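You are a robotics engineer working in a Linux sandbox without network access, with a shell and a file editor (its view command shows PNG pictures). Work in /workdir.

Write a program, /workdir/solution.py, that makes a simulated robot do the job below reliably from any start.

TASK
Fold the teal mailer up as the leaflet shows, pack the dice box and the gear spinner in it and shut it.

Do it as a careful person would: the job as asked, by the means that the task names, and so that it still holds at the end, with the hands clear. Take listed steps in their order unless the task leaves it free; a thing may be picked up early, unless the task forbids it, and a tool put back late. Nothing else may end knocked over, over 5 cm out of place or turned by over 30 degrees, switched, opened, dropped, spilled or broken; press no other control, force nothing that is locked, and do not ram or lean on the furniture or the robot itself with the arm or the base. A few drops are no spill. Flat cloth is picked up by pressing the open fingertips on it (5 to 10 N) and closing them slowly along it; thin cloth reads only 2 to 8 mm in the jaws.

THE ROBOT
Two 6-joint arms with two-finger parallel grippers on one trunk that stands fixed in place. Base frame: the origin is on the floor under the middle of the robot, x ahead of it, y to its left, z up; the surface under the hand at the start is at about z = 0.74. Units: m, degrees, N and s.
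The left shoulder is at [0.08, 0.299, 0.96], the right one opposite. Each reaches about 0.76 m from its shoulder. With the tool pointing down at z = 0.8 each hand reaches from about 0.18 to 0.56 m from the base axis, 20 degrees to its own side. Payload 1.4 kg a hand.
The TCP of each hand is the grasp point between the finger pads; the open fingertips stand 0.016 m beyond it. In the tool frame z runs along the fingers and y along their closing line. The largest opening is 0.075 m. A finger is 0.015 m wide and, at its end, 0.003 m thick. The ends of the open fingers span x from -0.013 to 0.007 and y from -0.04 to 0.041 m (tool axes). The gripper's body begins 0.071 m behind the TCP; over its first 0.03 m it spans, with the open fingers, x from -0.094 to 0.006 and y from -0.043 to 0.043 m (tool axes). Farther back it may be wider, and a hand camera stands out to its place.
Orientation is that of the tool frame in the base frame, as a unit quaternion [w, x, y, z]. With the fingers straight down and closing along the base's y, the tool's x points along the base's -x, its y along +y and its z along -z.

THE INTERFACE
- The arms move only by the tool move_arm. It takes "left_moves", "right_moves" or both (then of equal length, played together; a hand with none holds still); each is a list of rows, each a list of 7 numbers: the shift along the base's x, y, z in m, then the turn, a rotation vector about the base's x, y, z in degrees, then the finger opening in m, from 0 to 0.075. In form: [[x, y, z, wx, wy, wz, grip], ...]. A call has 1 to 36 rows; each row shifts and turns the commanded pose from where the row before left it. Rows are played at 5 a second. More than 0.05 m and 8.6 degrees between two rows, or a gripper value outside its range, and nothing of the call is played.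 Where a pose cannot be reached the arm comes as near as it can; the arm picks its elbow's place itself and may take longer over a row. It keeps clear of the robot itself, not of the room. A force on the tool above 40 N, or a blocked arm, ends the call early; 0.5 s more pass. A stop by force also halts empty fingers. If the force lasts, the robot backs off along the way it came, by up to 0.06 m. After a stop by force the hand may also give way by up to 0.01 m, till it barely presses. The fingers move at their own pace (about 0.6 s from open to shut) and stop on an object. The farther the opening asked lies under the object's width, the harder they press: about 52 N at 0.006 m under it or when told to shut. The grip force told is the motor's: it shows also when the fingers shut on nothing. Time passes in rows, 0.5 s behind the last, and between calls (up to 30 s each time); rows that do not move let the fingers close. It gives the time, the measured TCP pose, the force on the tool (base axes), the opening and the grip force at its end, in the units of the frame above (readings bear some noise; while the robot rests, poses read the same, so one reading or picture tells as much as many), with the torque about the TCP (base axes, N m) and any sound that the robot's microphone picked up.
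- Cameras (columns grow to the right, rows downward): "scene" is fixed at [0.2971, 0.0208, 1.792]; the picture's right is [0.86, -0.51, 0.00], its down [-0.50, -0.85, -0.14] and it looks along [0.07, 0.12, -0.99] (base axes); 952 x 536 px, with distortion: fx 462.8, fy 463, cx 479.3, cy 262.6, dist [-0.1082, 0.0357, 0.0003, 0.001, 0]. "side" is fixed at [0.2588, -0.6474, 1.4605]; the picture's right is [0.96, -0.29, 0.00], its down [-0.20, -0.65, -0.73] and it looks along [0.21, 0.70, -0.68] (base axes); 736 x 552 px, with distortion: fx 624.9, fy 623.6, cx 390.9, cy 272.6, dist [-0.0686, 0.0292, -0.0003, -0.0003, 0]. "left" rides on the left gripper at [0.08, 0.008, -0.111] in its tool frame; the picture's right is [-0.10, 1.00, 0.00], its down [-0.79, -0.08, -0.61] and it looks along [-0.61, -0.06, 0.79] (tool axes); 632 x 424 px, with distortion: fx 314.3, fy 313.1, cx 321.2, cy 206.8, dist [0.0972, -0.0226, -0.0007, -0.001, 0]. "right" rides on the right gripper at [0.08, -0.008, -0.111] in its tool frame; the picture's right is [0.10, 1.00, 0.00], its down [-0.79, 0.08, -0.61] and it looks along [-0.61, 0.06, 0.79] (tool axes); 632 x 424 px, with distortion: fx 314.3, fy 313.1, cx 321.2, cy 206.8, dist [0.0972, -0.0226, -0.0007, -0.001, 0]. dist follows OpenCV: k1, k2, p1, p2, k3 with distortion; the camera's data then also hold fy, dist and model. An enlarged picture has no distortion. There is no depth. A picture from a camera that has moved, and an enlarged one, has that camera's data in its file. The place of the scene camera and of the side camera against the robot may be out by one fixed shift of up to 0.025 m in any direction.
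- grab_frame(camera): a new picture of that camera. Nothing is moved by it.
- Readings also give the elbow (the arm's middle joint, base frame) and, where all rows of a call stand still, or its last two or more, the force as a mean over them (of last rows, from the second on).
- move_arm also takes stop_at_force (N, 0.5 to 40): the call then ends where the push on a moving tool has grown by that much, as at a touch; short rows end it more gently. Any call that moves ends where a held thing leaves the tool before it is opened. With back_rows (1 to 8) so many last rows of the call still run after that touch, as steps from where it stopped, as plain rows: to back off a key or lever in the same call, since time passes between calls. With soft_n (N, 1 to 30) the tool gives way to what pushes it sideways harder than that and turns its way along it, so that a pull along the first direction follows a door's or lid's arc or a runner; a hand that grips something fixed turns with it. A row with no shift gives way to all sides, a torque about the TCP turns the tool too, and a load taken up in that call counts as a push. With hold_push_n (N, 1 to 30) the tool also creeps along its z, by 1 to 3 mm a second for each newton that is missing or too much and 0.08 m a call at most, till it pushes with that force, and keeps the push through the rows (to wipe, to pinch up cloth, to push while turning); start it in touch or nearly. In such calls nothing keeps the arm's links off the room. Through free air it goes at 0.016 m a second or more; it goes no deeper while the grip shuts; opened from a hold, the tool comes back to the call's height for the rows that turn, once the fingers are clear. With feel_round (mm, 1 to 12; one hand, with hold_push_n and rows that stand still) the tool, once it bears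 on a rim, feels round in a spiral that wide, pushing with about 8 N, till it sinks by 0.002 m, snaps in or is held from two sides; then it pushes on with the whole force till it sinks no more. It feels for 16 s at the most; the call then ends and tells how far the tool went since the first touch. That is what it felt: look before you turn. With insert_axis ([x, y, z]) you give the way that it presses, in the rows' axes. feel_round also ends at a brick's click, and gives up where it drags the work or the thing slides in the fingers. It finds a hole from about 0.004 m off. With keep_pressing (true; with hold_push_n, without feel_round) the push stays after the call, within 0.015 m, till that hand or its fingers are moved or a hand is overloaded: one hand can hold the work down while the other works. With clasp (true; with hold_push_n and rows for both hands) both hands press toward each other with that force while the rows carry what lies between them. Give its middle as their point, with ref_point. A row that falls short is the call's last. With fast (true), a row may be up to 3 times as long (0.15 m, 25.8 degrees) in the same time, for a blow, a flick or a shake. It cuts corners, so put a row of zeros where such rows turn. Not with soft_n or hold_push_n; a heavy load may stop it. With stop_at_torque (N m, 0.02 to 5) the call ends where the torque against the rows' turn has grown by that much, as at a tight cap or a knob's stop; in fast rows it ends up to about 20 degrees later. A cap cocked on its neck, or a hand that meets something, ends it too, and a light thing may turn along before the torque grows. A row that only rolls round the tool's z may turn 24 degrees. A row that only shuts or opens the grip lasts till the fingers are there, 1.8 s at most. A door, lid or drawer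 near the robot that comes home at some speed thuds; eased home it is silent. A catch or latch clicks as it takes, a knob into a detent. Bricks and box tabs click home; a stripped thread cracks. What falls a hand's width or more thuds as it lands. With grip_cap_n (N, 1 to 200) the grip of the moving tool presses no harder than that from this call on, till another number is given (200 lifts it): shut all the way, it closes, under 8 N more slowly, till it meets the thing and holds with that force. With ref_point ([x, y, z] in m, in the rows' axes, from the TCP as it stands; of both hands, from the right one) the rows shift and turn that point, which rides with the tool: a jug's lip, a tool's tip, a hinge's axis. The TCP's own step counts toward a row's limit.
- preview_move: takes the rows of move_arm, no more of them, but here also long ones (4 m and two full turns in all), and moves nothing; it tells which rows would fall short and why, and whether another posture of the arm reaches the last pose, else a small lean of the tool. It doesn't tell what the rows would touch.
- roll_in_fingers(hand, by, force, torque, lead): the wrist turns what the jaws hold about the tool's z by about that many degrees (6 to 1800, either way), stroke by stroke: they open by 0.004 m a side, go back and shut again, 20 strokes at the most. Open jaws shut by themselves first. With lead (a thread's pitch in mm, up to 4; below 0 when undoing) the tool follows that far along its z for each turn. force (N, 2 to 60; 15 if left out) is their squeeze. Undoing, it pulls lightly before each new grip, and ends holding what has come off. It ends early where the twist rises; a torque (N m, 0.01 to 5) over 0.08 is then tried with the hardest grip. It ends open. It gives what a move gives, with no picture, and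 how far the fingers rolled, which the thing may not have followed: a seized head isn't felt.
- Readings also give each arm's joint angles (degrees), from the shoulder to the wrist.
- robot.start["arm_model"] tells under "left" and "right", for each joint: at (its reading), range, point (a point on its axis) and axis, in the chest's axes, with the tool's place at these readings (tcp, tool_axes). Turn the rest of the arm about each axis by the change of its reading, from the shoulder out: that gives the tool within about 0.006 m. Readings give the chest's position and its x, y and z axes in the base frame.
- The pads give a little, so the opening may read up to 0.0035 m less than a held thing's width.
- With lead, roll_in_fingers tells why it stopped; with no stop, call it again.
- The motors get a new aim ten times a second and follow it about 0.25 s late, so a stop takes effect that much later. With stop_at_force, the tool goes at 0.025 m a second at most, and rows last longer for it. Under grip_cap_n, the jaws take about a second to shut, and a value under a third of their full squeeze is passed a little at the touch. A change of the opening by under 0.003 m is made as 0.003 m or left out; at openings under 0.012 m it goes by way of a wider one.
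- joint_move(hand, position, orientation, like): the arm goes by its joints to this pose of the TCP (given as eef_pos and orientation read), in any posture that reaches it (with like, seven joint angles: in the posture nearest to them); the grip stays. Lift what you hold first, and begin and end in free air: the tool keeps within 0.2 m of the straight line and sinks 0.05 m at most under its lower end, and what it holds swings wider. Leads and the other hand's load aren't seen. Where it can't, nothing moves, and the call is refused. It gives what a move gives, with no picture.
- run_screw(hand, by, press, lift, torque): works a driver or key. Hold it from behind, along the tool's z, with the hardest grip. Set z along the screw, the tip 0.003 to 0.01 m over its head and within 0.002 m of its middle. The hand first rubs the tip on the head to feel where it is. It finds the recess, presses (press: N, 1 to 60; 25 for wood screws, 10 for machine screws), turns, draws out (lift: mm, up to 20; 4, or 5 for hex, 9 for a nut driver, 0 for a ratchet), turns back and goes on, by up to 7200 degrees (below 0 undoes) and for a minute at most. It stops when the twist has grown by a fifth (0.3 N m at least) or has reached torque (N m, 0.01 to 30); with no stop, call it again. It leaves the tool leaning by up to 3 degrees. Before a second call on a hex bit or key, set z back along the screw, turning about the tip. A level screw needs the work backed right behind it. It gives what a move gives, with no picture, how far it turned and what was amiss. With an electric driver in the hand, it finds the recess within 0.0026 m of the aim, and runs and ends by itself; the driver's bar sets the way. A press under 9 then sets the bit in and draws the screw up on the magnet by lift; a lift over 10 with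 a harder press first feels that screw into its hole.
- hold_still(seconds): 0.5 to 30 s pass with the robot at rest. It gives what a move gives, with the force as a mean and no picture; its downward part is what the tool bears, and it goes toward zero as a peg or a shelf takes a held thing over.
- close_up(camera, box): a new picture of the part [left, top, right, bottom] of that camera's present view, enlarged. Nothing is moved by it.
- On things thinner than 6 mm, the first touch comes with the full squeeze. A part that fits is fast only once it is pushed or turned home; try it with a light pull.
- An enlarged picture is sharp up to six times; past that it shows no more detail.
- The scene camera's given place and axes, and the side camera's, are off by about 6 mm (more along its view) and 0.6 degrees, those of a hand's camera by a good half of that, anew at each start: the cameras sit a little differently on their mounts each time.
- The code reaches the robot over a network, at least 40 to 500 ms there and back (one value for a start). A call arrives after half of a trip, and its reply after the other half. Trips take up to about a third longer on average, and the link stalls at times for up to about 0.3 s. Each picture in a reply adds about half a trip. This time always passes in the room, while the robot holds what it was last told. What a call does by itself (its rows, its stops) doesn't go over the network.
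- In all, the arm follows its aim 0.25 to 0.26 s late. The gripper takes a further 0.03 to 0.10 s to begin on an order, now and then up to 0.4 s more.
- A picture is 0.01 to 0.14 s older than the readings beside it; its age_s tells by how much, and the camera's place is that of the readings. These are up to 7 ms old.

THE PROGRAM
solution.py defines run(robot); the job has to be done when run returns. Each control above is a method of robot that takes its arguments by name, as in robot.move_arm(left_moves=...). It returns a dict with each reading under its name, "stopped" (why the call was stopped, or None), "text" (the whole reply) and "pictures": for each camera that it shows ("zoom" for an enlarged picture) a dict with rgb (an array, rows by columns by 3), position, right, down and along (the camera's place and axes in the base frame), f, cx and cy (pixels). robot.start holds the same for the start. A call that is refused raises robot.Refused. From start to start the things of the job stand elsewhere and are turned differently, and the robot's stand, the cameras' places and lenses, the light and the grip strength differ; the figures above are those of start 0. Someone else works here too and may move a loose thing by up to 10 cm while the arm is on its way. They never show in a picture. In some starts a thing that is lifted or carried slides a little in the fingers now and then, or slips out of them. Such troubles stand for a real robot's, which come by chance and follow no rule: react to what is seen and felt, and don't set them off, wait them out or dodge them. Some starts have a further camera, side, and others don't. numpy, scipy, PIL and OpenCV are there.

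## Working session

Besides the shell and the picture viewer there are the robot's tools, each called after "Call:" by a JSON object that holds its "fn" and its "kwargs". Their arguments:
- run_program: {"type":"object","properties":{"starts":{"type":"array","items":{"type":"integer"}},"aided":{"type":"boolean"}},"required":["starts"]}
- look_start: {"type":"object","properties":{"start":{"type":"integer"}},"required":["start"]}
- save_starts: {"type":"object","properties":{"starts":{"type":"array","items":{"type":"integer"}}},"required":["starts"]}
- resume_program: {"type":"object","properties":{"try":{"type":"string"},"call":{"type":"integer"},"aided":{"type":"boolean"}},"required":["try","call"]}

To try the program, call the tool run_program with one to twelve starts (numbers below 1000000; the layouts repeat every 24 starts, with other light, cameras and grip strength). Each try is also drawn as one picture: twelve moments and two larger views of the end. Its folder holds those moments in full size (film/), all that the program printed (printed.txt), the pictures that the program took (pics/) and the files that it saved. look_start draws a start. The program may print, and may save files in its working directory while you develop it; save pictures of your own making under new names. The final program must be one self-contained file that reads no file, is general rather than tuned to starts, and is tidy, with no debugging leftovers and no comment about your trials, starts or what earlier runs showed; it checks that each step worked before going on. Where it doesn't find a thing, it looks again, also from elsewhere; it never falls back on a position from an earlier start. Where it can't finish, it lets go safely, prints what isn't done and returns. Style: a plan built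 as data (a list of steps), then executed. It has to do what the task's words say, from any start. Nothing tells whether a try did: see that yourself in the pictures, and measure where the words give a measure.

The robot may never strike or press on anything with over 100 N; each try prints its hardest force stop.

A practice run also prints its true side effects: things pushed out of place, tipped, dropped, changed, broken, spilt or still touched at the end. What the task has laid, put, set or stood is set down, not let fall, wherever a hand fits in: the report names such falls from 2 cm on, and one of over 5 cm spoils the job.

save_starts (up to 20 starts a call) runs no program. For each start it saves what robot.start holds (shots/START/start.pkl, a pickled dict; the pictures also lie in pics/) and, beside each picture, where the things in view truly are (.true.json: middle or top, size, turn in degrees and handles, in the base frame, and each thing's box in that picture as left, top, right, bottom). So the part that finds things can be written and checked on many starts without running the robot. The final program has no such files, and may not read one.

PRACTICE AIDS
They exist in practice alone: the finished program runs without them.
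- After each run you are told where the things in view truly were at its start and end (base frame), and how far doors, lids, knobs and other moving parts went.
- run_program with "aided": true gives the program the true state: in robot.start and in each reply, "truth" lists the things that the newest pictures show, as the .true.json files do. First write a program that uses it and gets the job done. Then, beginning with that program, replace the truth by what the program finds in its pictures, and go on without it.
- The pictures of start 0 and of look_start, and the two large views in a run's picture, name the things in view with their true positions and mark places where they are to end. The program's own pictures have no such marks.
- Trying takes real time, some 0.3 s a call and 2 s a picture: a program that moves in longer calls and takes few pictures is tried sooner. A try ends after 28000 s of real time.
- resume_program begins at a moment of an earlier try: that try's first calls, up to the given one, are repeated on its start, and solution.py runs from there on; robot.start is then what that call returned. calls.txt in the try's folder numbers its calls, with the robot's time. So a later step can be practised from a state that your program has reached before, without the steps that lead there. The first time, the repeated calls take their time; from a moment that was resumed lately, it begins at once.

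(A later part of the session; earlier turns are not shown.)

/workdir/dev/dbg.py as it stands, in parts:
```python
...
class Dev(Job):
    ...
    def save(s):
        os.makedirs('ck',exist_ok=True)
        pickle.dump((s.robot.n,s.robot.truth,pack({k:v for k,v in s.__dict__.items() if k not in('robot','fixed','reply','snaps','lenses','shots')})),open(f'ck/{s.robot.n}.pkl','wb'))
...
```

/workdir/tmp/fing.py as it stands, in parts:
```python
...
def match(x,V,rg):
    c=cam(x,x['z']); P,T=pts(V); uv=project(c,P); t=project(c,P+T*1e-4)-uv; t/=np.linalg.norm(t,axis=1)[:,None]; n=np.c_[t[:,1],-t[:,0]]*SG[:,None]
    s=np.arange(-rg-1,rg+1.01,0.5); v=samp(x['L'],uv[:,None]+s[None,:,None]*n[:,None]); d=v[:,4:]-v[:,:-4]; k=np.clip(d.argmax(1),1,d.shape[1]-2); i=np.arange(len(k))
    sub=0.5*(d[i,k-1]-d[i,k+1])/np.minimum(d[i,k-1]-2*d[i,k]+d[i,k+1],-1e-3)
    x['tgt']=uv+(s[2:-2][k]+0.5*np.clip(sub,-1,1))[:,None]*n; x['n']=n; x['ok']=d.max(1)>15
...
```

Call:
{"fn": "run_program", "kwargs": {"starts": [48,64,53,60,74,91]}}

```text
start 48: the program ran to its end; ended at 1028 s after 570 calls; force stops 0; side effects: none; picture: runs/072_start48/film.png
truly, at the start (base frame, m): teal mailer middle [0.44, 0.169, 0.741], turned -165.0 degrees; dice box middle [0.361, -0.267, 0.749], turned 139.0 degrees; teal mailer inside top [0.441, 0.165, 0.743], turned -165.0 degrees; gear spinner middle [0.288, 0.341, 0.748], turned 146.0 degrees; teal mailer right front ear middle [0.32, 0.221, 0.741], turned to -0.0 degrees (shut 90.0, open 0.0); teal mailer right outer wall middle [0.33, 0.14, 0.741], turned to -0.0 degrees (shut 90.0, open 0.0); teal mailer front wall middle [0.419, 0.248, 0.741], turned to 0.0 degrees (shut 90.0, open 0.0); teal mailer right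 lid wing middle [0.39, -0.012, 0.741], turned to 0.0 degrees (shut 90.0, open 0.0); teal mailer right wall top middle [0.297, 0.132, 0.741], turned to -0.0 degrees (shut 90.0, open 0.0); teal mailer right back ear middle [0.361, 0.065, 0.741], turned to 0.0 degrees (shut 90.0, open 0.0); teal mailer right inner wall middle [0.265, 0.123, 0.741], turned to -0.0 degrees (shut 90.0, open 0.0); teal mailer lid middle [0.481, 0.012, 0.741], turned to -0.0 degrees (shut 90.0, open 0.0); teal mailer left front ear middle [0.518, 0.273, 0.741], turned to -0.0 degrees (shut 90.0, open 0.0); teal mailer back wall middle [0.461, 0.09, 0.741], turned to -0.0 degrees (shut 90.0, open 0.0); teal mailer tuck flap middle [0.501, -0.062, 0.741], turned to -0.0 degrees (shut 90.0, open 0.0); teal mailer left outer wall middle [0.55, 0.198, 0.741], turned to -0.0 degrees (shut 90.0, open 0.0)
truly, at the end (base frame, m): teal mailer middle [0.43, -0.011, 0.741], turned -87.0 degrees; dice box middle [0.436, -0.04, 0.752], turned -178.0 degrees; teal mailer inside top [0.434, -0.011, 0.743], turned -87.0 degrees; gear spinner middle [0.436, 0.011, 0.751], turned 49.0 degrees; teal mailer right wall top middle [0.434, -0.091, 0.802], turned to 94.7 degrees (shut 90.0, open 0.0); teal mailer left wall top middle [0.427, 0.069, 0.802], turned to 92.5 degrees (shut 90.0, open 0.0); teal mailer right front ear middle [0.405, -0.093, 0.771], turned to 89.5 degrees (shut 90.0, open 0.0); teal mailer right outer wall middle [0.434, -0.095, 0.772], turned to 89.6 degrees (shut 90.0, open 0.0); teal mailer right lid wing middle [0.435, -0.079, 0.778], turned to 100.1 degrees (shut 90.0, open 0.0); teal mailer right inner wall middle [0.434, -0.088, 0.772], turned to 84.6 degrees (shut 90.0, open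 0.0); teal mailer left front ear middle [0.397, 0.067, 0.771], turned to 89.5 degrees (shut 90.0, open 0.0); teal mailer left outer wall middle [0.426, 0.072, 0.772], turned to 89.6 degrees (shut 90.0, open 0.0); teal mailer right back ear middle [0.462, -0.09, 0.77], turned to 89.5 degrees (shut 90.0, open 0.0); teal mailer left inner wall middle [0.427, 0.065, 0.773], turned to 86.8 degrees (shut 90.0, open 0.0); teal mailer left lid wing middle [0.429, 0.057, 0.778], turned to 100.1 degrees (shut 90.0, open 0.0); teal mailer left back ear middle [0.455, 0.07, 0.77], turned to 89.5 degrees (shut 90.0, open 0.0)
truly, parts that move: teal mailer right front ear turns from 90 (shut) to 0 (open) degrees: -0 at the start, -13.4 to 166 on the way, 89.5 at the end; teal mailer right outer wall turns from 90 (shut) to 0 (open) degrees: -0 at the start, -0.1 to 100.7 on the way, 89.6 at the end; teal mailer front wall turns from 90 (shut) to 0 (open) degrees: 0 at the start, 0 to 141.3 on the way, 89.3 at the end; teal mailer right lid wing turns from 90 (shut) to 0 (open) degrees: 0 at the start, -0.2 to 172 on the way, 100.1 at the end; teal mailer right wall top turns from 90 (shut) to 0 (open) degrees: -0 at the start, -0.6 to 95.1 on the way, 94.7 at the end; teal mailer right back ear turns from 90 (shut) to 0 (open) degrees: 0 at the start, -0.1 to 166.7 on the way, 89.5 at the end; teal mailer right inner wall turns from 90 (shut) to 0 (open) degrees: -0 at the start, -0.2 to 102.9 on the way, 84.6 at the end; teal mailer lid turns from 90 (shut) to 0 (open) degrees: -0 at the start, -41.9 to 91.5 on the way, 91.5 at the end
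0 s: find the flat mailer
79 s: set the gear spinner aside
100 s: set the dice box aside
121 s: turn the flat mailer toward the hands
133 s: turn the flat mailer toward the hands
145 s: turn the flat mailer toward the hands
160 s: turn the flat mailer toward the hands
172 s: turn the flat mailer toward the hands
184 s: tip a wing up
204 s: fold the back wall up
260 s: slide the mailer clear of the table's edge
275 s: tip the front wall up
296 s: fold the front wall up
344 s: draw the mailer to where both hands reach it
362 s: fold the left ears in
412 s: fold the right ears in
471 s: tip the right wall up
495 s: fold the right wall up and roll it in
577 s: press the right wall's tab into its slot
606 s: tip the left wall up
632 s: fold the left wall up and roll it in
696 s: press the left wall's tab into its slot
723 s: pack the gear spinner
761 s: pack the dice box
810 s: slide the gear spinner clear of the lid's flaps
833 s: fold the right wing
877 s: fold the left wing
923 s: fold the tuck flap
959 s: shut the lid
993 s: press the lid home
The mailer is folded, packed and shut.

start 64: the program ran to its end; ended at 1030 s after 556 calls; force stops 0; side effects: none; picture: runs/072_start64/film.png
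truly, at the start (base frame, m): teal mailer middle [0.352, 0.143, 0.741], turned -150.0 degrees; dice box middle [0.567, -0.178, 0.749], turned 10.0 degrees; teal mailer inside top [0.354, 0.14, 0.743], turned -150.0 degrees; gear spinner middle [0.394, 0.357, 0.748], turned -152.0 degrees; teal mailer front wall middle [0.311, 0.214, 0.741], turned to 0.0 degrees (shut 90.0, open 0.0); teal mailer left front ear middle [0.4, 0.264, 0.741], turned to -0.0 degrees (shut 90.0, open 0.0); teal mailer right front ear middle [0.223, 0.161, 0.741], turned to -0.0 degrees (shut 90.0, open 0.0); teal mailer left outer wall middle [0.451, 0.2, 0.741], turned to -0.0 degrees (shut 90.0, open 0.0); teal mailer right outer wall middle [0.253, 0.086, 0.741], turned to -0.0 degrees (shut 90.0, open 0.0); teal mailer left wall top middle [0.48, 0.217, 0.741], turned to -0.0 degrees (shut 90.0, open 0.0); teal mailer back wall middle [0.393, 0.072, 0.741], turned to -0.0 degrees (shut 90.0, open 0.0); teal mailer right wall top middle [0.224, 0.069, 0.741], turned to -0.0 degrees (shut 90.0, open 0.0); teal mailer left inner wall middle [0.509, 0.234, 0.741], turned to -0.0 degrees (shut 90.0, open 0.0); teal mailer left back ear middle [0.481, 0.125, 0.741], turned to 0.0 degrees (shut 90.0, open 0.0); teal mailer right back ear middle [0.304, 0.022, 0.741], turned to 0.0 degrees (shut 90.0, open 0.0); teal mailer right inner wall middle [0.196, 0.053, 0.741], turned to -0.0 degrees (shut 90.0, open 0.0)
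truly, at the end (base frame, m): teal mailer middle [0.42, -0.001, 0.741], turned -88.0 degrees; dice box middle [0.427, -0.029, 0.752], turned 0.0 degrees; teal mailer inside top [0.424, -0.001, 0.743], turned -88.0 degrees; gear spinner middle [0.428, 0.022, 0.751], turned 171.0 degrees; teal mailer right wall top middle [0.422, -0.081, 0.802], turned to 94.7 degrees (shut 90.0, open 0.0); teal mailer left wall top middle [0.417, 0.079, 0.802], turned to 93.4 degrees (shut 90.0, open 0.0); teal mailer right front ear middle [0.393, -0.082, 0.771], turned to 89.5 degrees (shut 90.0, open 0.0); teal mailer right outer wall middle [0.423, -0.084, 0.772], turned to 89.6 degrees (shut 90.0, open 0.0); teal mailer left front ear middle [0.387, 0.078, 0.771], turned to 89.5 degrees (shut 90.0, open 0.0); teal mailer left outer wall middle [0.416, 0.083, 0.772], turned to 89.6 degrees (shut 90.0, open 0.0); teal mailer right lid wing middle [0.423, -0.069, 0.778], turned to 99.6 degrees (shut 90.0, open 0.0); teal mailer right inner wall middle [0.422, -0.077, 0.772], turned to 84.6 degrees (shut 90.0, open 0.0); teal mailer left inner wall middle [0.417, 0.076, 0.772], turned to 85.9 degrees (shut 90.0, open 0.0); teal mailer left lid wing middle [0.418, 0.067, 0.778], turned to 100.4 degrees (shut 90.0, open 0.0); teal mailer right back ear middle [0.451, -0.08, 0.77], turned to 89.5 degrees (shut 90.0, open 0.0); teal mailer left back ear middle [0.445, 0.08, 0.77], turned to 89.5 degrees (shut 90.0, open 0.0)
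truly, parts that move: teal mailer front wall turns from 90 (shut) to 0 (open) degrees: 0 at the start, 0 to 144.1 on the way, 89.3 at the end; teal mailer left front ear turns from 90 (shut) to 0 (open) degrees: -0 at the start, -21.3 to 171.3 on the way, 89.5 at the end; teal mailer right front ear turns from 90 (shut) to 0 (open) degrees: -0 at the start, -21.3 to 170.3 on the way, 89.5 at the end; teal mailer left outer wall turns from 90 (shut) to 0 (open) degrees: -0 at the start, -0.1 to 91 on the way, 89.6 at the end; teal mailer right outer wall turns from 90 (shut) to 0 (open) degrees: -0 at the start, -0.1 to 102.9 on the way, 89.6 at the end; teal mailer left wall top turns from 90 (shut) to 0 (open) degrees: -0 at the start, -0.5 to 98.4 on the way, 93.4 at the end; teal mailer back wall turns from 90 (shut) to 0 (open) degrees: -0 at the start, -0.1 to 132.8 on the way, 91.2 at the end; teal mailer right wall top turns from 90 (shut) to 0 (open) degrees: -0 at the start, -0.8 to 97 on the way, 94.7 at the end
0 s: find the flat mailer
85 s: set the gear spinner aside
104 s: set the dice box aside
123 s: turn the flat mailer toward the hands
137 s: turn the flat mailer toward the hands
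148 s: turn the flat mailer toward the hands
162 s: turn the flat mailer toward the hands
175 s: tip a wing up
195 s: tip a wing up
216 s: fold the back wall up
273 s: slide the mailer clear of the table's edge
288 s: tip the front wall up
308 s: fold the front wall up
355 s: draw the mailer to where both hands reach it
376 s: fold the left ears in
426 s: fold the right ears in
485 s: tip the right wall up
510 s: tip the right wall up
530 s: fold the right wall up and roll it in
608 s: press the right wall's tab into its slot
636 s: tip the left wall up
666 s: fold the left wall up and roll it in
726 s: press the left wall's tab into its slot
753 s: pack the gear spinner
790 s: pack the dice box
817 s: slide the gear spinner clear of the lid's flaps
839 s: fold the right wing
883 s: fold the left wing
930 s: fold the tuck flap
966 s: shut the lid
1002 s: press the lid home
The mailer is folded, packed and shut.

start 53: the program ran to its end; ended at 999 s after 529 calls; force stops 0; side effects: none; picture: runs/072_start53/film.png
truly, at the start (base frame, m): teal mailer middle [0.438, 0.014, 0.741], turned -119.0 degrees; dice box middle [0.403, -0.302, 0.749], turned -179.0 degrees; teal mailer inside top [0.442, 0.012, 0.743], turned -119.0 degrees; gear spinner middle [0.409, 0.218, 0.748], turned -177.0 degrees; teal mailer right inner wall middle [0.351, -0.145, 0.741], turned to -0.0 degrees (shut 90.0, open 0.0); teal mailer right wall top middle [0.367, -0.116, 0.741], turned to -0.0 degrees (shut 90.0, open 0.0); teal mailer right outer wall middle [0.383, -0.086, 0.741], turned to -0.0 degrees (shut 90.0, open 0.0); teal mailer right back ear middle [0.459, -0.115, 0.741], turned to 0.0 degrees (shut 90.0, open 0.0); teal mailer right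 front ear middle [0.318, -0.037, 0.741], turned to -0.0 degrees (shut 90.0, open 0.0); teal mailer right lid wing middle [0.535, -0.147, 0.741], turned to 0.0 degrees (shut 90.0, open 0.0); teal mailer back wall middle [0.51, -0.026, 0.741], turned to -0.0 degrees (shut 90.0, open 0.0); teal mailer front wall middle [0.366, 0.053, 0.741], turned to 0.0 degrees (shut 90.0, open 0.0); teal mailer lid middle [0.58, -0.065, 0.741], turned to -0.0 degrees (shut 90.0, open 0.0); teal mailer tuck flap middle [0.648, -0.102, 0.741], turned to -0.0 degrees (shut 90.0, open 0.0); teal mailer left back ear middle [0.558, 0.065, 0.741], turned to 0.0 degrees (shut 90.0, open 0.0); teal mailer left outer wall middle [0.493, 0.114, 0.741], turned to -0.0 degrees (shut 90.0, open 0.0)
truly, at the end (base frame, m): teal mailer middle [0.403, 0.018, 0.741], turned -91.0 degrees; dice box middle [0.432, -0.453, 0.749], turned -179.0 degrees; teal mailer inside top [0.407, 0.018, 0.743], turned -91.0 degrees; gear spinner middle [0.421, 0.46, 0.748], turned -173.0 degrees; teal mailer left lid wing middle [0.499, 0.11, 0.844], turned to 0.0 degrees (shut 90.0, open 0.0); teal mailer right lid wing middle [0.493, -0.078, 0.845], turned to 6.3 degrees (shut 90.0, open 0.0); teal mailer right inner wall middle [0.4, -0.134, 0.774], turned to 80.1 degrees (shut 90.0, open 0.0); teal mailer left front ear middle [0.37, 0.105, 0.774], turned to 73.4 degrees (shut 90.0, open 0.0); teal mailer left inner wall middle [0.408, 0.199, 0.742], turned to -0.0 degrees (shut 90.0, open 0.0); teal mailer left wall top middle [0.407, 0.166, 0.742], turned to -0.0 degrees (shut 90.0, open 0.0); teal mailer left back ear middle [0.446, 0.1, 0.777], turned to 83.1 degrees (shut 90.0, open 0.0); teal mailer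 tuck flap middle [0.53, 0.015, 0.913], turned to 0.1 degrees (shut 90.0, open 0.0); teal mailer right wall top middle [0.4, -0.13, 0.744], turned to 6.4 degrees (shut 90.0, open 0.0); teal mailer right front ear middle [0.367, -0.062, 0.774], turned to 89.0 degrees (shut 90.0, open 0.0); teal mailer left outer wall middle [0.406, 0.132, 0.742], turned to 0.0 degrees (shut 90.0, open 0.0); teal mailer right back ear middle [0.442, -0.067, 0.776], turned to 78.9 degrees (shut 90.0, open 0.0)
truly, parts that move: teal mailer right inner wall turns from 90 (shut) to 0 (open) degrees: -0 at the start, -0.3 to 146.7 on the way, 80.1 at the end; teal mailer right wall top turns from 90 (shut) to 0 (open) degrees: -0 at the start, -0.4 to 19.2 on the way, 6.4 at the end; teal mailer right outer wall turns from 90 (shut) to 0 (open) degrees: -0 at the start, -2.5 to 16.2 on the way, 1.6 at the end; teal mailer right back ear turns from 90 (shut) to 0 (open) degrees: 0 at the start, 0 to 163.9 on the way, 78.9 at the end; teal mailer right front ear turns from 90 (shut) to 0 (open) degrees: -0 at the start, -19.4 to 165.8 on the way, 89 at the end; teal mailer right lid wing turns from 90 (shut) to 0 (open) degrees: 0 at the start, -1.7 to 22.5 on the way, 6.3 at the end; teal mailer back wall turns from 90 (shut) to 0 (open) degrees: -0 at the start, -0 to 130.5 on the way, 72.5 at the end; teal mailer front wall turns from 90 (shut) to 0 (open) degrees: 0 at the start, 0 to 143.3 on the way, 81 at the end
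0 s: find the flat mailer
81 s: set the gear spinner aside
112 s: set the dice box aside
132 s: turn the flat mailer toward the hands
144 s: turn the flat mailer toward the hands
156 s: tip a wing up
178 s: fold the back wall up
235 s: slide the mailer clear of the table's edge
250 s: tip the front wall up
269 s: fold the front wall up
316 s: draw the mailer to where both hands reach it
334 s: fold the left ears in
386 s: fold the right ears in
453 s: tip the right wall up
479 s: tip the right wall up
502 s: tip the right wall up
526 s: fold the right wall up and roll it in
  broken off: the right wall does not roll in
616 s: draw the mailer to where both hands reach it
653 s: fold the right wall up and roll it in
  broken off: the right wall does not roll in
738 s: draw the mailer to where both hands reach it
774 s: fold the right wall up and roll it in
  broken off: the right wall does not roll in
861 s: draw the mailer to where both hands reach it
895 s: fold the right wall up and roll it in
  broken off: the right wall does not roll in
Not done: fold the right wall up and roll it in; press the right wall's tab into its slot; fold the left wall up and roll it in; press the left wall's tab into its slot; pack the gear spinner; pack the dice box; slide the gear spinner clear of the lid's flaps; slide the dice box clear of the lid's flaps; fold the right wing; fold the left wing; fold the tuck flap; shut the lid; press the lid home

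start 60: the program ran to its end; ended at 1224 s after 589 calls; force stops 0; side effects: none; picture: runs/072_start60/film.png
truly, at the start (base frame, m): teal mailer middle [0.489, -0.047, 0.741], turned -84.0 degrees; dice box middle [0.449, -0.359, 0.749], turned 0.0 degrees; teal mailer inside top [0.493, -0.046, 0.743], turned -84.0 degrees; gear spinner middle [0.61, 0.191, 0.748], turned -107.0 degrees; teal mailer left inner wall middle [0.469, 0.133, 0.741], turned to -0.0 degrees (shut 90.0, open 0.0); teal mailer left wall top middle [0.473, 0.1, 0.741], turned to -0.0 degrees (shut 90.0, open 0.0); teal mailer right inner wall middle [0.508, -0.227, 0.741], turned to -0.0 degrees (shut 90.0, open 0.0)
truly, at the end (base frame, m): teal mailer middle [0.42, -0.004, 0.741], turned -87.0 degrees; dice box middle [0.428, -0.028, 0.752], turned 3.0 degrees; teal mailer inside top [0.424, -0.004, 0.743], turned -87.0 degrees; gear spinner middle [0.43, 0.021, 0.751], turned -149.0 degrees; teal mailer left wall top middle [0.415, 0.076, 0.802], turned to 93.0 degrees (shut 90.0, open 0.0); teal mailer right wall top middle [0.425, -0.084, 0.802], turned to 94.7 degrees (shut 90.0, open 0.0); teal mailer left front ear middle [0.386, 0.074, 0.771], turned to 89.4 degrees (shut 90.0, open 0.0); teal mailer left outer wall middle [0.415, 0.079, 0.772], turned to 89.6 degrees (shut 90.0, open 0.0); teal mailer right front ear middle [0.396, -0.086, 0.771], turned to 89.5 degrees (shut 90.0, open 0.0); teal mailer left inner wall middle [0.416, 0.072, 0.772], turned to 86.3 degrees (shut 90.0, open 0.0); teal mailer left lid wing middle [0.417, 0.064, 0.778], turned to 100.7 degrees (shut 90.0, open 0.0); teal mailer right outer wall middle [0.425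, -0.088, 0.772], turned to 89.6 degrees (shut 90.0, open 0.0); teal mailer left back ear middle [0.444, 0.077, 0.77], turned to 89.5 degrees (shut 90.0, open 0.0); teal mailer right lid wing middle [0.425, -0.072, 0.778], turned to 99.9 degrees (shut 90.0, open 0.0); teal mailer right inner wall middle [0.425, -0.081, 0.772], turned to 84.6 degrees (shut 90.0, open 0.0); teal mailer right back ear middle [0.453, -0.083, 0.77], turned to 89.5 degrees (shut 90.0, open 0.0)
truly, parts that move: teal mailer left inner wall turns from 90 (shut) to 0 (open) degrees: -0 at the start, -0.2 to 110.3 on the way, 86.3 at the end; teal mailer left wall top turns from 90 (shut) to 0 (open) degrees: -0 at the start, -0 to 98.5 on the way, 93 at the end; teal mailer right inner wall turns from 90 (shut) to 0 (open) degrees: -0 at the start, -0.1 to 105.8 on the way, 84.6 at the end; teal mailer right front ear turns from 90 (shut) to 0 (open) degrees: -0 at the start, -18.2 to 164 on the way, 89.5 at the end; teal mailer right wall top turns from 90 (shut) to 0 (open) degrees: -0 at the start, -0 to 97.1 on the way, 94.7 at the end; teal mailer right outer wall turns from 90 (shut) to 0 (open) degrees: -0 at the start, -0.1 to 103 on the way, 89.6 at the end; teal mailer left front ear turns from 90 (shut) to 0 (open) degrees: -0 at the start, -18.2 to 167.3 on the way, 89.4 at the end; teal mailer front wall turns from 90 (shut) to 0 (open) degrees: 0 at the start, 0 to 142.9 on the way, 89.3 at the end
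0 s: find the flat mailer
94 s: set the gear spinner aside
117 s: set the dice box aside
139 s: turn the flat mailer toward the hands
155 s: turn the flat mailer toward the hands
168 s: turn the flat mailer toward the hands
183 s: turn the flat mailer toward the hands
196 s: turn the flat mailer toward the hands
210 s: turn the flat mailer toward the hands
223 s: tip a wing up
245 s: fold the back wall up
305 s: slide the mailer clear of the table's edge
321 s: tip the front wall up
344 s: fold the front wall up
398 s: draw the mailer to where both hands reach it
419 s: fold the left ears in
474 s: fold the right ears in
538 s: tip the right wall up
567 s: tip the right wall up
592 s: tip the right wall up
617 s: fold the right wall up and roll it in
708 s: press the right wall's tab into its slot
738 s: tip the left wall up
769 s: fold the left wall up and roll it in
842 s: press the left wall's tab into its slot
879 s: press the left wall's tab into its slot
920 s: pack the gear spinner
966 s: pack the dice box
995 s: slide the gear spinner clear of the lid's flaps
1020 s: fold the right wing
1068 s: fold the left wing
1113 s: fold the tuck flap
1151 s: shut the lid
1190 s: press the lid home
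The mailer is folded, packed and shut.

start 74: the program ran to its end; ended at 1091 s after 600 calls; force stops 0; side effects: none; picture: runs/072_start74/film.png
truly, at the start (base frame, m): teal mailer middle [0.337, -0.048, 0.741], turned -93.0 degrees; dice box middle [0.4, -0.302, 0.749], turned 66.0 degrees; teal mailer inside top [0.341, -0.048, 0.743], turned -93.0 degrees; gear spinner middle [0.258, 0.259, 0.748], turned -150.0 degrees; teal mailer left wall top middle [0.345, 0.1, 0.741], turned to -0.0 degrees (shut 90.0, open 0.0); teal mailer right outer wall middle [0.331, -0.162, 0.741], turned to -0.0 degrees (shut 90.0, open 0.0); teal mailer left outer wall middle [0.343, 0.066, 0.741], turned to -0.0 degrees (shut 90.0, open 0.0); teal mailer right wall top middle [0.33, -0.196, 0.741], turned to -0.0 degrees (shut 90.0, open 0.0); teal mailer left inner wall middle [0.347, 0.133, 0.741], turned to -0.0 degrees (shut 90.0, open 0.0); teal mailer right back ear middle [0.412, -0.155, 0.741], turned to 0.0 degrees (shut 90.0, open 0.0); teal mailer right inner wall middle [0.328, -0.228, 0.741], turned to -0.0 degrees (shut 90.0, open 0.0); teal mailer left front ear middle [0.262, 0.059, 0.741], turned to -0.0 degrees (shut 90.0, open 0.0); teal mailer left back ear middle [0.423, 0.05, 0.741], turned to 0.0 degrees (shut 90.0, open 0.0); teal mailer right front ear middle [0.252, -0.146, 0.741], turned to -0.0 degrees (shut 90.0, open 0.0); teal mailer back wall middle [0.419, -0.052, 0.741], turned to -0.0 degrees (shut 90.0, open 0.0); teal mailer right lid wing middle [0.495, -0.151, 0.741], turned to 0.0 degrees (shut 90.0, open 0.0)
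truly, at the end (base frame, m): teal mailer middle [0.425, -0.004, 0.741], turned -90.0 degrees; dice box middle [0.432, -0.028, 0.752], turned -2.0 degrees; teal mailer inside top [0.429, -0.004, 0.743], turned -90.0 degrees; gear spinner middle [0.433, 0.025, 0.751], turned -74.0 degrees; teal mailer left wall top middle [0.425, 0.077, 0.802], turned to 93.2 degrees (shut 90.0, open 0.0); teal mailer right wall top middle [0.425, -0.084, 0.802], turned to 94.7 degrees (shut 90.0, open 0.0); teal mailer left front ear middle [0.396, 0.077, 0.771], turned to 89.6 degrees (shut 90.0, open 0.0); teal mailer left outer wall middle [0.425, 0.08, 0.772], turned to 89.6 degrees (shut 90.0, open 0.0); teal mailer right front ear middle [0.396, -0.084, 0.771], turned to 89.4 degrees (shut 90.0, open 0.0); teal mailer right outer wall middle [0.425, -0.087, 0.772], turned to 89.6 degrees (shut 90.0, open 0.0); teal mailer left inner wall middle [0.425, 0.073, 0.772], turned to 86.1 degrees (shut 90.0, open 0.0); teal mailer left lid wing middle [0.427, 0.065, 0.778], turned to 100.1 degrees (shut 90.0, open 0.0); teal mailer right lid wing middle [0.427, -0.072, 0.778], turned to 99.7 degrees (shut 90.0, open 0.0); teal mailer right inner wall middle [0.425, -0.08, 0.772], turned to 84.6 degrees (shut 90.0, open 0.0); teal mailer left back ear middle [0.454, 0.077, 0.77], turned to 89.5 degrees (shut 90.0, open 0.0); teal mailer right back ear middle [0.454, -0.084, 0.77], turned to 89.5 degrees (shut 90.0, open 0.0)
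truly, parts that move: teal mailer left wall top turns from 90 (shut) to 0 (open) degrees: -0 at the start, -0 to 98.3 on the way, 93.2 at the end; teal mailer right outer wall turns from 90 (shut) to 0 (open) degrees: -0 at the start, -0.1 to 101.1 on the way, 89.6 at the end; teal mailer left outer wall turns from 90 (shut) to 0 (open) degrees: -0 at the start, -0.1 to 90.5 on the way, 89.6 at the end; teal mailer right wall top turns from 90 (shut) to 0 (open) degrees: -0 at the start, -0.3 to 97.7 on the way, 94.7 at the end; teal mailer left inner wall turns from 90 (shut) to 0 (open) degrees: -0 at the start, -0.2 to 109.2 on the way, 86.1 at the end; teal mailer right back ear turns from 90 (shut) to 0 (open) degrees: 0 at the start, 0 to 160.7 on the way, 89.5 at the end; teal mailer right inner wall turns from 90 (shut) to 0 (open) degrees: -0 at the start, -0.1 to 109.3 on the way, 84.6 at the end; teal mailer left front ear turns from 90 (shut) to 0 (open) degrees: -0 at the start, -19.8 to 167.5 on the way, 89.6 at the end
0 s: find the flat mailer
87 s: set the gear spinner aside
106 s: set the dice box aside
125 s: turn the flat mailer toward the hands
139 s: turn the flat mailer toward the hands
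151 s: turn the flat mailer toward the hands
164 s: turn the flat mailer toward the hands
175 s: tip a wing up
195 s: fold the back wall up
251 s: slide the mailer clear of the table's edge
266 s: tip the front wall up
286 s: fold the front wall up
  broken off: stopped in row 6 (left hand): the arm was blocked (hand on something outside); the commanded pose is now the measured one
308 s: fold the front wall up
  broken off: stopped in row 6 (left hand): the arm was blocked (hand on something outside); the commanded pose is now the measured one
336 s: fold the front wall up
390 s: draw the mailer to where both hands reach it
411 s: fold the left ears in
461 s: fold the right ears in
520 s: tip the right wall up
546 s: tip the right wall up
569 s: fold the right wall up and roll it in
653 s: press the right wall's tab into its slot
679 s: tip the left wall up
705 s: tip the left wall up
725 s: fold the left wall up and roll it in
784 s: press the left wall's tab into its slot
808 s: pack the gear spinner
842 s: draw the mailer to where both hands reach it
856 s: pack the dice box
882 s: slide the gear spinner clear of the lid's flaps
904 s: fold the right wing
945 s: fold the left wing
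989 s: fold the tuck flap
1022 s: shut the lid
1060 s: press the lid home
The mailer is folded, packed and shut.

start 91: the program ran to its end; ended at 936 s after 547 calls; force stops 0; side effects: none; picture: runs/072_start91/film.png
truly, at the start (base frame, m): teal mailer middle [0.512, -0.184, 0.741], turned 66.0 degrees; dice box middle [0.615, -0.467, 0.749], turned -5.0 degrees; teal mailer inside top [0.509, -0.183, 0.743], turned 66.0 degrees; gear spinner middle [0.413, 0.067, 0.748], turned -147.0 degrees; teal mailer left inner wall middle [0.437, -0.349, 0.741], turned to -0.0 degrees (shut 90.0, open 0.0); teal mailer left wall top middle [0.451, -0.319, 0.741], turned to -0.0 degrees (shut 90.0, open 0.0)
truly, at the end (base frame, m): teal mailer middle [0.405, -0.018, 0.741], turned -91.0 degrees; dice box middle [0.615, -0.467, 0.749], turned -5.0 degrees; teal mailer inside top [0.409, -0.018, 0.743], turned -91.0 degrees; gear spinner middle [0.43, 0.44, 0.748], turned -115.0 degrees; teal mailer right inner wall middle [0.404, -0.155, 0.779], turned to 38.2 degrees (shut 90.0, open 0.0); teal mailer right lid wing middle [0.492, -0.113, 0.846], turned to 0.1 degrees (shut 90.0, open 0.0); teal mailer left lid wing middle [0.492, 0.075, 0.847], turned to 6.1 degrees (shut 90.0, open 0.0); teal mailer right front ear middle [0.37, -0.098, 0.774], turned to 88.4 degrees (shut 90.0, open 0.0); teal mailer right wall top middle [0.404, -0.163, 0.748], turned to 67.2 degrees (shut 90.0, open 0.0); teal mailer left inner wall middle [0.408, 0.163, 0.742], turned to -0.0 degrees (shut 90.0, open 0.0); teal mailer left front ear middle [0.371, 0.07, 0.774], turned to 71.2 degrees (shut 90.0, open 0.0); teal mailer left wall top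 middle [0.407, 0.13, 0.742], turned to 0.0 degrees (shut 90.0, open 0.0); teal mailer right back ear middle [0.442, -0.098, 0.775], turned to 90.1 degrees (shut 90.0, open 0.0); teal mailer tuck flap middle [0.524, -0.019, 0.916], turned to 0.1 degrees (shut 90.0, open 0.0); teal mailer right outer wall middle [0.404, -0.132, 0.743], turned to 3.1 degrees (shut 90.0, open 0.0); teal mailer left back ear middle [0.444, 0.063, 0.775], turned to 86.9 degrees (shut 90.0, open 0.0)
truly, parts that move: teal mailer left inner wall turns from 90 (shut) to 0 (open) degrees: -0 at the start, -0 to -0 on the way, -0 at the end; teal mailer left wall top turns from 90 (shut) to 0 (open) degrees: -0 at the start, -0 to 0.1 on the way, 0 at the end; teal mailer left back ear turns from 90 (shut) to 0 (open) degrees: 0 at the start, -1.7 to 160.4 on the way, 86.9 at the end; teal mailer left outer wall turns from 90 (shut) to 0 (open) degrees: -0 at the start, -0 to 1.1 on the way, 0.2 at the end; teal mailer left lid wing turns from 90 (shut) to 0 (open) degrees: 0 at the start, -1.2 to 22.1 on the way, 6.1 at the end; teal mailer left front ear turns from 90 (shut) to 0 (open) degrees: -0 at the start, -16.7 to 160.2 on the way, 71.2 at the end; teal mailer back wall turns from 90 (shut) to 0 (open) degrees: -0 at the start, -0 to 135.8 on the way, 74.8 at the end; teal mailer lid turns from 90 (shut) to 0 (open) degrees: -0 at the start, -23.2 to 3 on the way, -8.6 at the end
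0 s: find the flat mailer
81 s: set the gear spinner aside
101 s: turn the flat mailer toward the hands
114 s: turn the flat mailer toward the hands
127 s: turn the flat mailer toward the hands
140 s: turn the flat mailer toward the hands
153 s: turn the flat mailer toward the hands
165 s: turn the flat mailer toward the hands
178 s: turn the flat mailer toward the hands
190 s: turn the flat mailer toward the hands
201 s: tip a wing up
221 s: fold the back wall up
275 s: slide the mailer clear of the table's edge
290 s: tip the front wall up
308 s: fold the front wall up
355 s: draw the mailer to where both hands reach it
372 s: fold the left ears in
421 s: fold the right ears in
476 s: tip the right wall up
498 s: tip the right wall up
518 s: fold the right wall up and roll it in
  broken off: the right wall does not roll in
607 s: fold the right wall up and roll it in
  broken off: the right wall does not roll in
708 s: fold the right wall up and roll it in
  broken off: the right wall does not roll in
807 s: draw the mailer to where both hands reach it
839 s: fold the right wall up and roll it in
  broken off: the right wall does not roll in
Not done: fold the right wall up and roll it in; press the right wall's tab into its slot; fold the left wall up and roll it in; press the left wall's tab into its slot; pack the gear spinner; pack the dice box; slide the gear spinner clear of the lid's flaps; slide the dice box clear of the lid's flaps; fold the right wing; fold the left wing; fold the tuck flap; shut the lid; press the lid home
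```

```bash
cd /workdir; cat > tmp/at.py <<'E'
import sys,glob,json,re
from PIL import Image
# pictures of the see nearest before the given robot times
rows=[]
for spec in sys.argv[1:]:
    d,t=spec.split(':'); d=glob.glob(f'runs/{d}*')[0]; t=float(t)
    calls=[l.split() for l in open(d+'/calls.txt') if re.match(r'\d',l)]
    shots=[c for c in calls if c[3] in('close_up','grab_frame')]
    pics=sorted(glob.glob(d+'/pics/*.png')+glob.glob(d+'/pics/*.jpg'),key=lambda f:int(re.search(r'/(\d+)_',f[f.index('pics'):])[1]))
    pics=pics[len(pics)-len(shots):] if len(pics)>=len(shots) else pics
    k=max(i for i,c in enumerate(shots) if float(c[1])<=t+1); print(d,len(shots),len(pics),shots[k][:2],pics[k])
    rows.append([Image.open(f).convert('RGB') for f in pics[k-2:k+1]])
W,H=400,290; im=Image.new('RGB',(3*W,H*len(rows)))
for r,row in enumerate(rows):
    for c,p in enumerate(row): p.thumbnail((W,H)); im.paste(p,(c*W,r*H))
im.save('tmp/a.png')
E
python3 tmp/at.py 072_start53:526 072_start53:616 072_start91:518 072_start91:607
```

```text
runs/072_start53 107 107 ['308', '526.2'] runs/072_start53/pics/347_zoom.png
runs/072_start53 107 107 ['358', '616.8'] runs/072_start53/pics/400_zoom.png
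runs/072_start91 120 120 ['338', '517.8'] runs/072_start91/pics/376_zoom.png
runs/072_start91 120 120 ['389', '606.9'] runs/072_start91/pics/430_zoom.png
```

View /workdir/tmp/a.png

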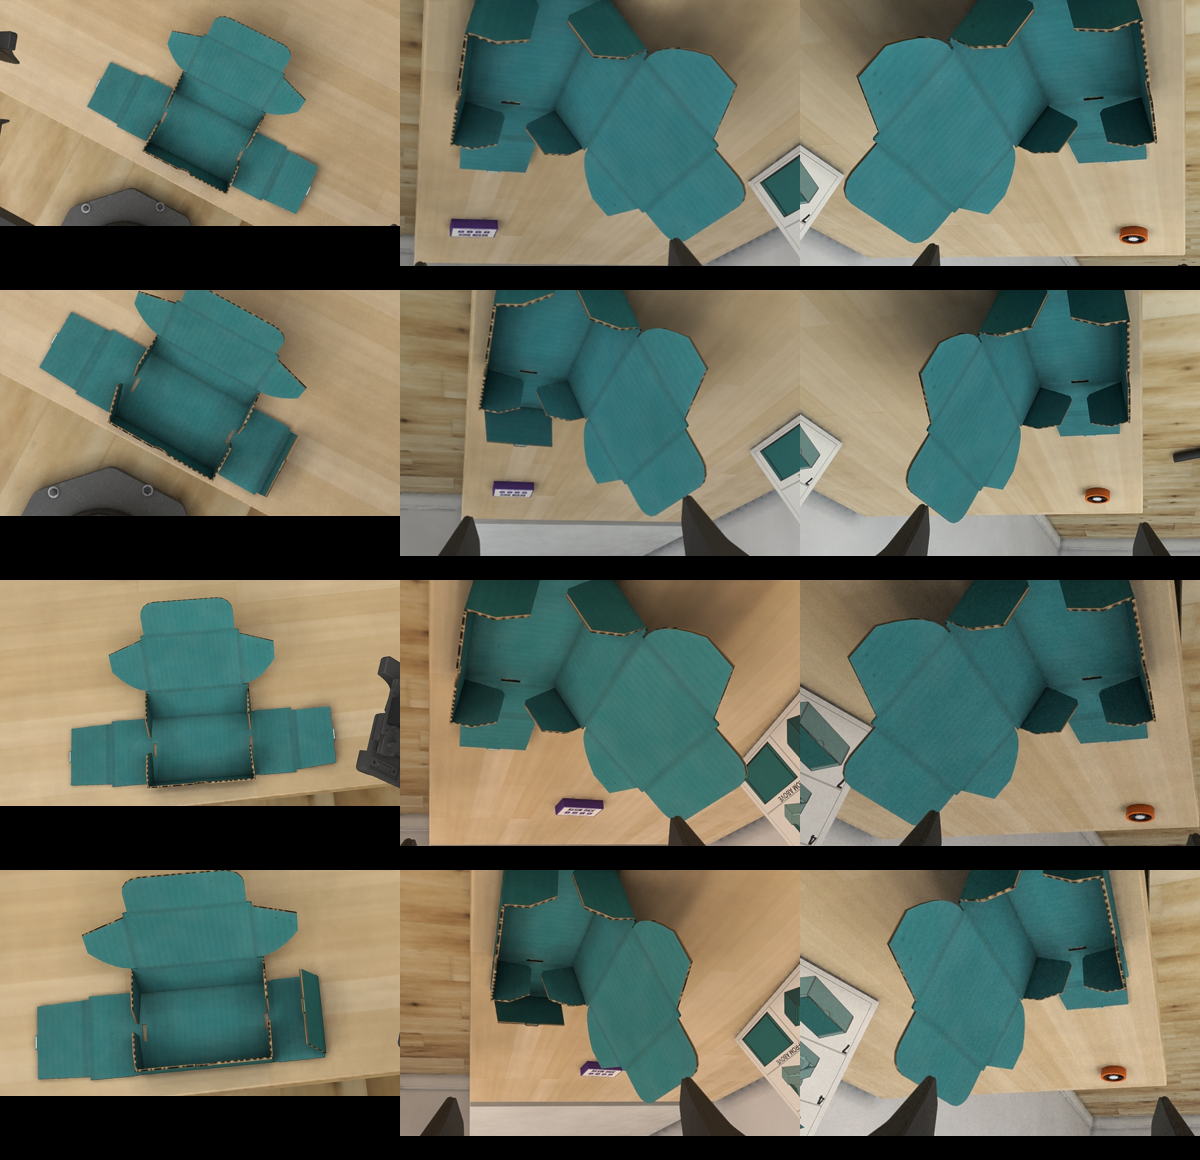

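```bash
cd /workdir && wc -l dev/*.py solution.py && cat dev/plan.py
```

```text
   479 dev/core.py
   114 dev/dbg.py
   125 dev/dbg_old.py
     7 dev/head.py
   268 dev/items.py
   123 dev/job.py
    25 dev/kin.py
    39 dev/lib0.py
    26 dev/lib1.py
    49 dev/model.py
   107 dev/off.py
   135 dev/plan.py
   185 dev/see.py
   144 dev/sim.py
   591 dev/steps.py
    58 dev/vis0.py
  1834 solution.py
  4309 total


# ---------------------------------------------------------------- the plan

def angles_within(**ranges):
    return lambda job, side: all(low <= job.angle(name, side) <= high for name, (low, high) in ranges.items())


def is_arranged(job, side):
    shift, angle = off_stage(job)
    return np.linalg.norm(shift) < 0.012 and abs(angle) < 4


def is_clear_of_edge(job, side):
    miss = gap(CLEAR_OF_EDGE, job.pose)
    return abs(miss[0]) < 0.009 and abs(miss[1]) < 0.02 and abs(np.degrees(miss[5])) < 4


def is_at_workplace(job, side):
    miss = gap(WORKPLACE, job.pose)
    return job.angle("lid") > 20 or -0.015 < miss[0] < 0.008 and abs(miss[1]) < 0.02 and abs(np.degrees(miss[5])) < 4


def is_wing_tipped(job, side):
    return job.angle("wing", side) > 7 or job.angle("back") >= 10


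def is_side_tipped(job, side):
    return job.angle("inner", side) > 7 or job.angle("outer", side) > 7


def is_locked(job, side):
    """The fingertip has borne on the wall's top, and each tab has been heard to click."""
    return HAND[side] in job.pressed and job.clicks >= len(job.pressed) and job.angle("outer", side) > 83


# A step: its act for one side, the check that it is done, the crease angles (each with its spread) that it may end in,
# the steps that prepare each try, how often it is tried, and whether the job has to stop without it.
Step = namedtuple("Step", "what act side done outcomes first tries vital", defaults=((), (), 3, True))
RIGHT, LEFT, LEADING = 1, -1, 0

TURN_BLANK = Step("turn the flat mailer toward the hands", arrange, LEADING, is_arranged, tries=16)
TIP_WING = Step("tip a wing up", tip_wing, LEADING, is_wing_tipped, [{"wing": (10, 7)}], [TURN_BLANK], 5)
MOVE_OUT = Step("slide the mailer clear of the table's edge", move_out, RIGHT, is_clear_of_edge)
TIP_FRONT = Step("tip the front wall up", tip_front, RIGHT, angles_within(front=(7, 95)), [{"front": (10, 6)}], [MOVE_OUT], 5)
DRAW_NEAR = {side: Step("draw the mailer to where both hands reach it", carry, side, is_at_workplace, tries=2) for side in HAND}
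TIP_SIDE = {side: Step(f"tip the {HAND[side]} wall up", tip_side, side, is_side_tipped, [{"inner": (10, 6), "top": (0, 2), "outer": (0, 2)}], [DRAW_NEAR[-side]], 5) for side in HAND}
FRONT_UP = {"front": (84, 10), "back": (72, 8), "left_front_ear": (-4, 5), "right_front_ear": (-4, 5)}
ROLLED_IN = {"outer": (90, 6), "top": (88, 1), "inner": (92, 1), "front_ear": (90, 1), "back_ear": (90, 1), "front": (88, 6), "back": (88, 6)}
SPRUNG_OPEN = {"outer": (52, 10), "top": (50, 3), "inner": (35, 20), "front_ear": (93, 5), "back_ear": (93, 5), "front": (84, 6), "back": (80, 6)}
ROLL_SIDE = {side: Step(f"fold the {HAND[side]} wall up and roll it in", fold, side, angles_within(outer=(83, 100)), [ROLLED_IN, SPRUNG_OPEN], [TIP_SIDE[side], DRAW_NEAR[-side]], 4)
             for side, fold in ((RIGHT, first_side), (LEFT, second_side))}
LOCK_SIDE = {side: Step(f"press the {HAND[side]} wall's tab into its slot", click_side, side, is_locked, [ROLLED_IN, SPRUNG_OPEN], [ROLL_SIDE[side]], 4, False) for side in HAND}
FOLD_TUCK = Step("fold the tuck flap", fold_tuck, LEFT, angles_within(tuck=(56, 100)), [{"tuck": (62, 10), "lid": (-15, 10)}], [DRAW_NEAR[LEFT]])
REOPEN_LID = Step("open the half shut lid again", reopen_lid, LEFT, angles_within(lid=(-60, 5)), [{"lid": (-5, 15), "tuck": (58, 8)}])
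SHUT = {"lid": (91, 6), "tuck": (88, 1), "left_wing": (100, 1), "right_wing": (100, 1)}

PLAN = [
    Step("find the flat mailer", survey, RIGHT, lambda job, side: job.surveyed),
    Step("set the gear spinner aside", park, LEFT, is_parked, tries=5),
    Step("set the dice box aside", park, RIGHT, is_parked, tries=5),
    Step("fold the back wall up", raise_back, LEADING, angles_within(back=(60, 95)),
         [{"back": (72, 12), "lid": (0, 10), "wing": (5, 10), "tuck": (0, 4)}], [TURN_BLANK, TIP_WING]),
    Step("fold the front wall up", raise_front, RIGHT, angles_within(front=(60, 95)), [FRONT_UP], [TIP_FRONT]),
    Step("crease the front wall till it stands square", raise_front, RIGHT, angles_within(front=(83, 95)), [FRONT_UP], tries=2, vital=False),
    *(Step(f"fold the {HAND[side]} ears in", fold_ears, side, angles_within(front_ear=(80, 120), back_ear=(80, 120)),
           [{"front_ear": (92, 12), "back_ear": (92, 12), "front": (80, 8), "back": (72, 8)}], [DRAW_NEAR[LEFT]]) for side in (LEFT, RIGHT)),
    ROLL_SIDE[RIGHT],
    LOCK_SIDE[RIGHT],
    ROLL_SIDE[LEFT],
    LOCK_SIDE[LEFT],
    Step("pack the gear spinner", pack, LEFT, is_packed, first=[DRAW_NEAR[LEFT]], tries=5),
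    Step("pack the dice box", pack, RIGHT, is_packed, first=[DRAW_NEAR[LEFT]], tries=5),
    *(Step(f"slide the {ITEM[side].name} clear of the lid's flaps", settle, side, is_settled, vital=False) for side in (LEFT, RIGHT)),
    *(Step(f"fold the {HAND[side]} wing", fold_wing, side, angles_within(wing=(84, 125)), [{"wing": (98, 12), "lid": (-5, 8)}], [DRAW_NEAR[LEFT]]) for side in (RIGHT, LEFT)),
    FOLD_TUCK,
    Step("shut the lid", close_lid, LEFT, angles_within(lid=(75, 125)), [SHUT, {"lid": (45, 12), "tuck": (62, 8)}], [REOPEN_LID, FOLD_TUCK, DRAW_NEAR[LEFT]], 4),
    Step("press the lid home", press_lid, LEFT, lambda job, side: "lid" in job.pressed and job.angle("lid") > 80, [SHUT]),
]


def let_go(job, side):
    """Set down what a hand carries, or open it and draw it back from wherever it is."""
    arm = job.arms[HAND[side]]
    T = arm.pose
    if side in job.held and arm.width / MM > ITEM[side].width - 8:
        high = frame(T[:3, :3], [T[0, 3], T[1, 3], TABLE + 0.1])
        set_aside(job, side, [Way(high), Way(frame(None, (0, -0.15 * side, 0)) @ high)])
    elif T[2, 3] < TABLE + 0.25 and np.linalg.norm(T[:2, 3] - job.pose[:2, 3]) < 0.35 or T[2, 3] < TABLE + 0.1:
        job.move({arm.side: [Way(T, rows=2), Way(T, min(arm.width + 0.025, 0.075), rows=4)]})
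        job.move({arm.side: [Way(frame(None, 0.04 * ([0, 0, 1] - T[:3, 2])) @ T)]}, 0.1)


def attempt(job, act, side):
    """Do an act; where it cannot go on, both hands let go."""
    try:
        act(job, side)
    except (Trouble, job.robot.Refused) as trouble:
        job.note(f"== TROUBLE {trouble}")
        print(f"  broken off: {trouble}")
        for hand in (-side, side):
            with contextlib.suppress(Trouble, job.robot.Refused):
                let_go(job, hand)
        job.held.clear()


def carry_out(job, step):
    """Try a step, each time after its preparations, until it is seen to be done."""
    side = step.side or job.lead
    for _ in range(step.tries):
        if step.done(job, side):
            return True
        for preparation in step.first:
            carry_out(job, preparation)
        job.note(f"== {step.what}")
        print(f"{job.time:.0f} s: {step.what}")
        attempt(job, step.act, side)
        if job.surveyed:
            job.see(side, step.outcomes)
    return step.done(job, side)


def run(robot):
    job, undone = Job(robot), list(PLAN)
    try:
        for step in PLAN:
            if carry_out(job, step):
                undone.remove(step)
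            elif step.vital:
                break
    except (Trouble, robot.Refused) as trouble:
        print(f"Stopped: {trouble}")
    with contextlib.suppress(Trouble, robot.Refused):
        job.travel(LOOKOUT)
    print("Not done: " + "; ".join(step.what for step in undone) if undone else "The mailer is folded, packed and shut.")
```

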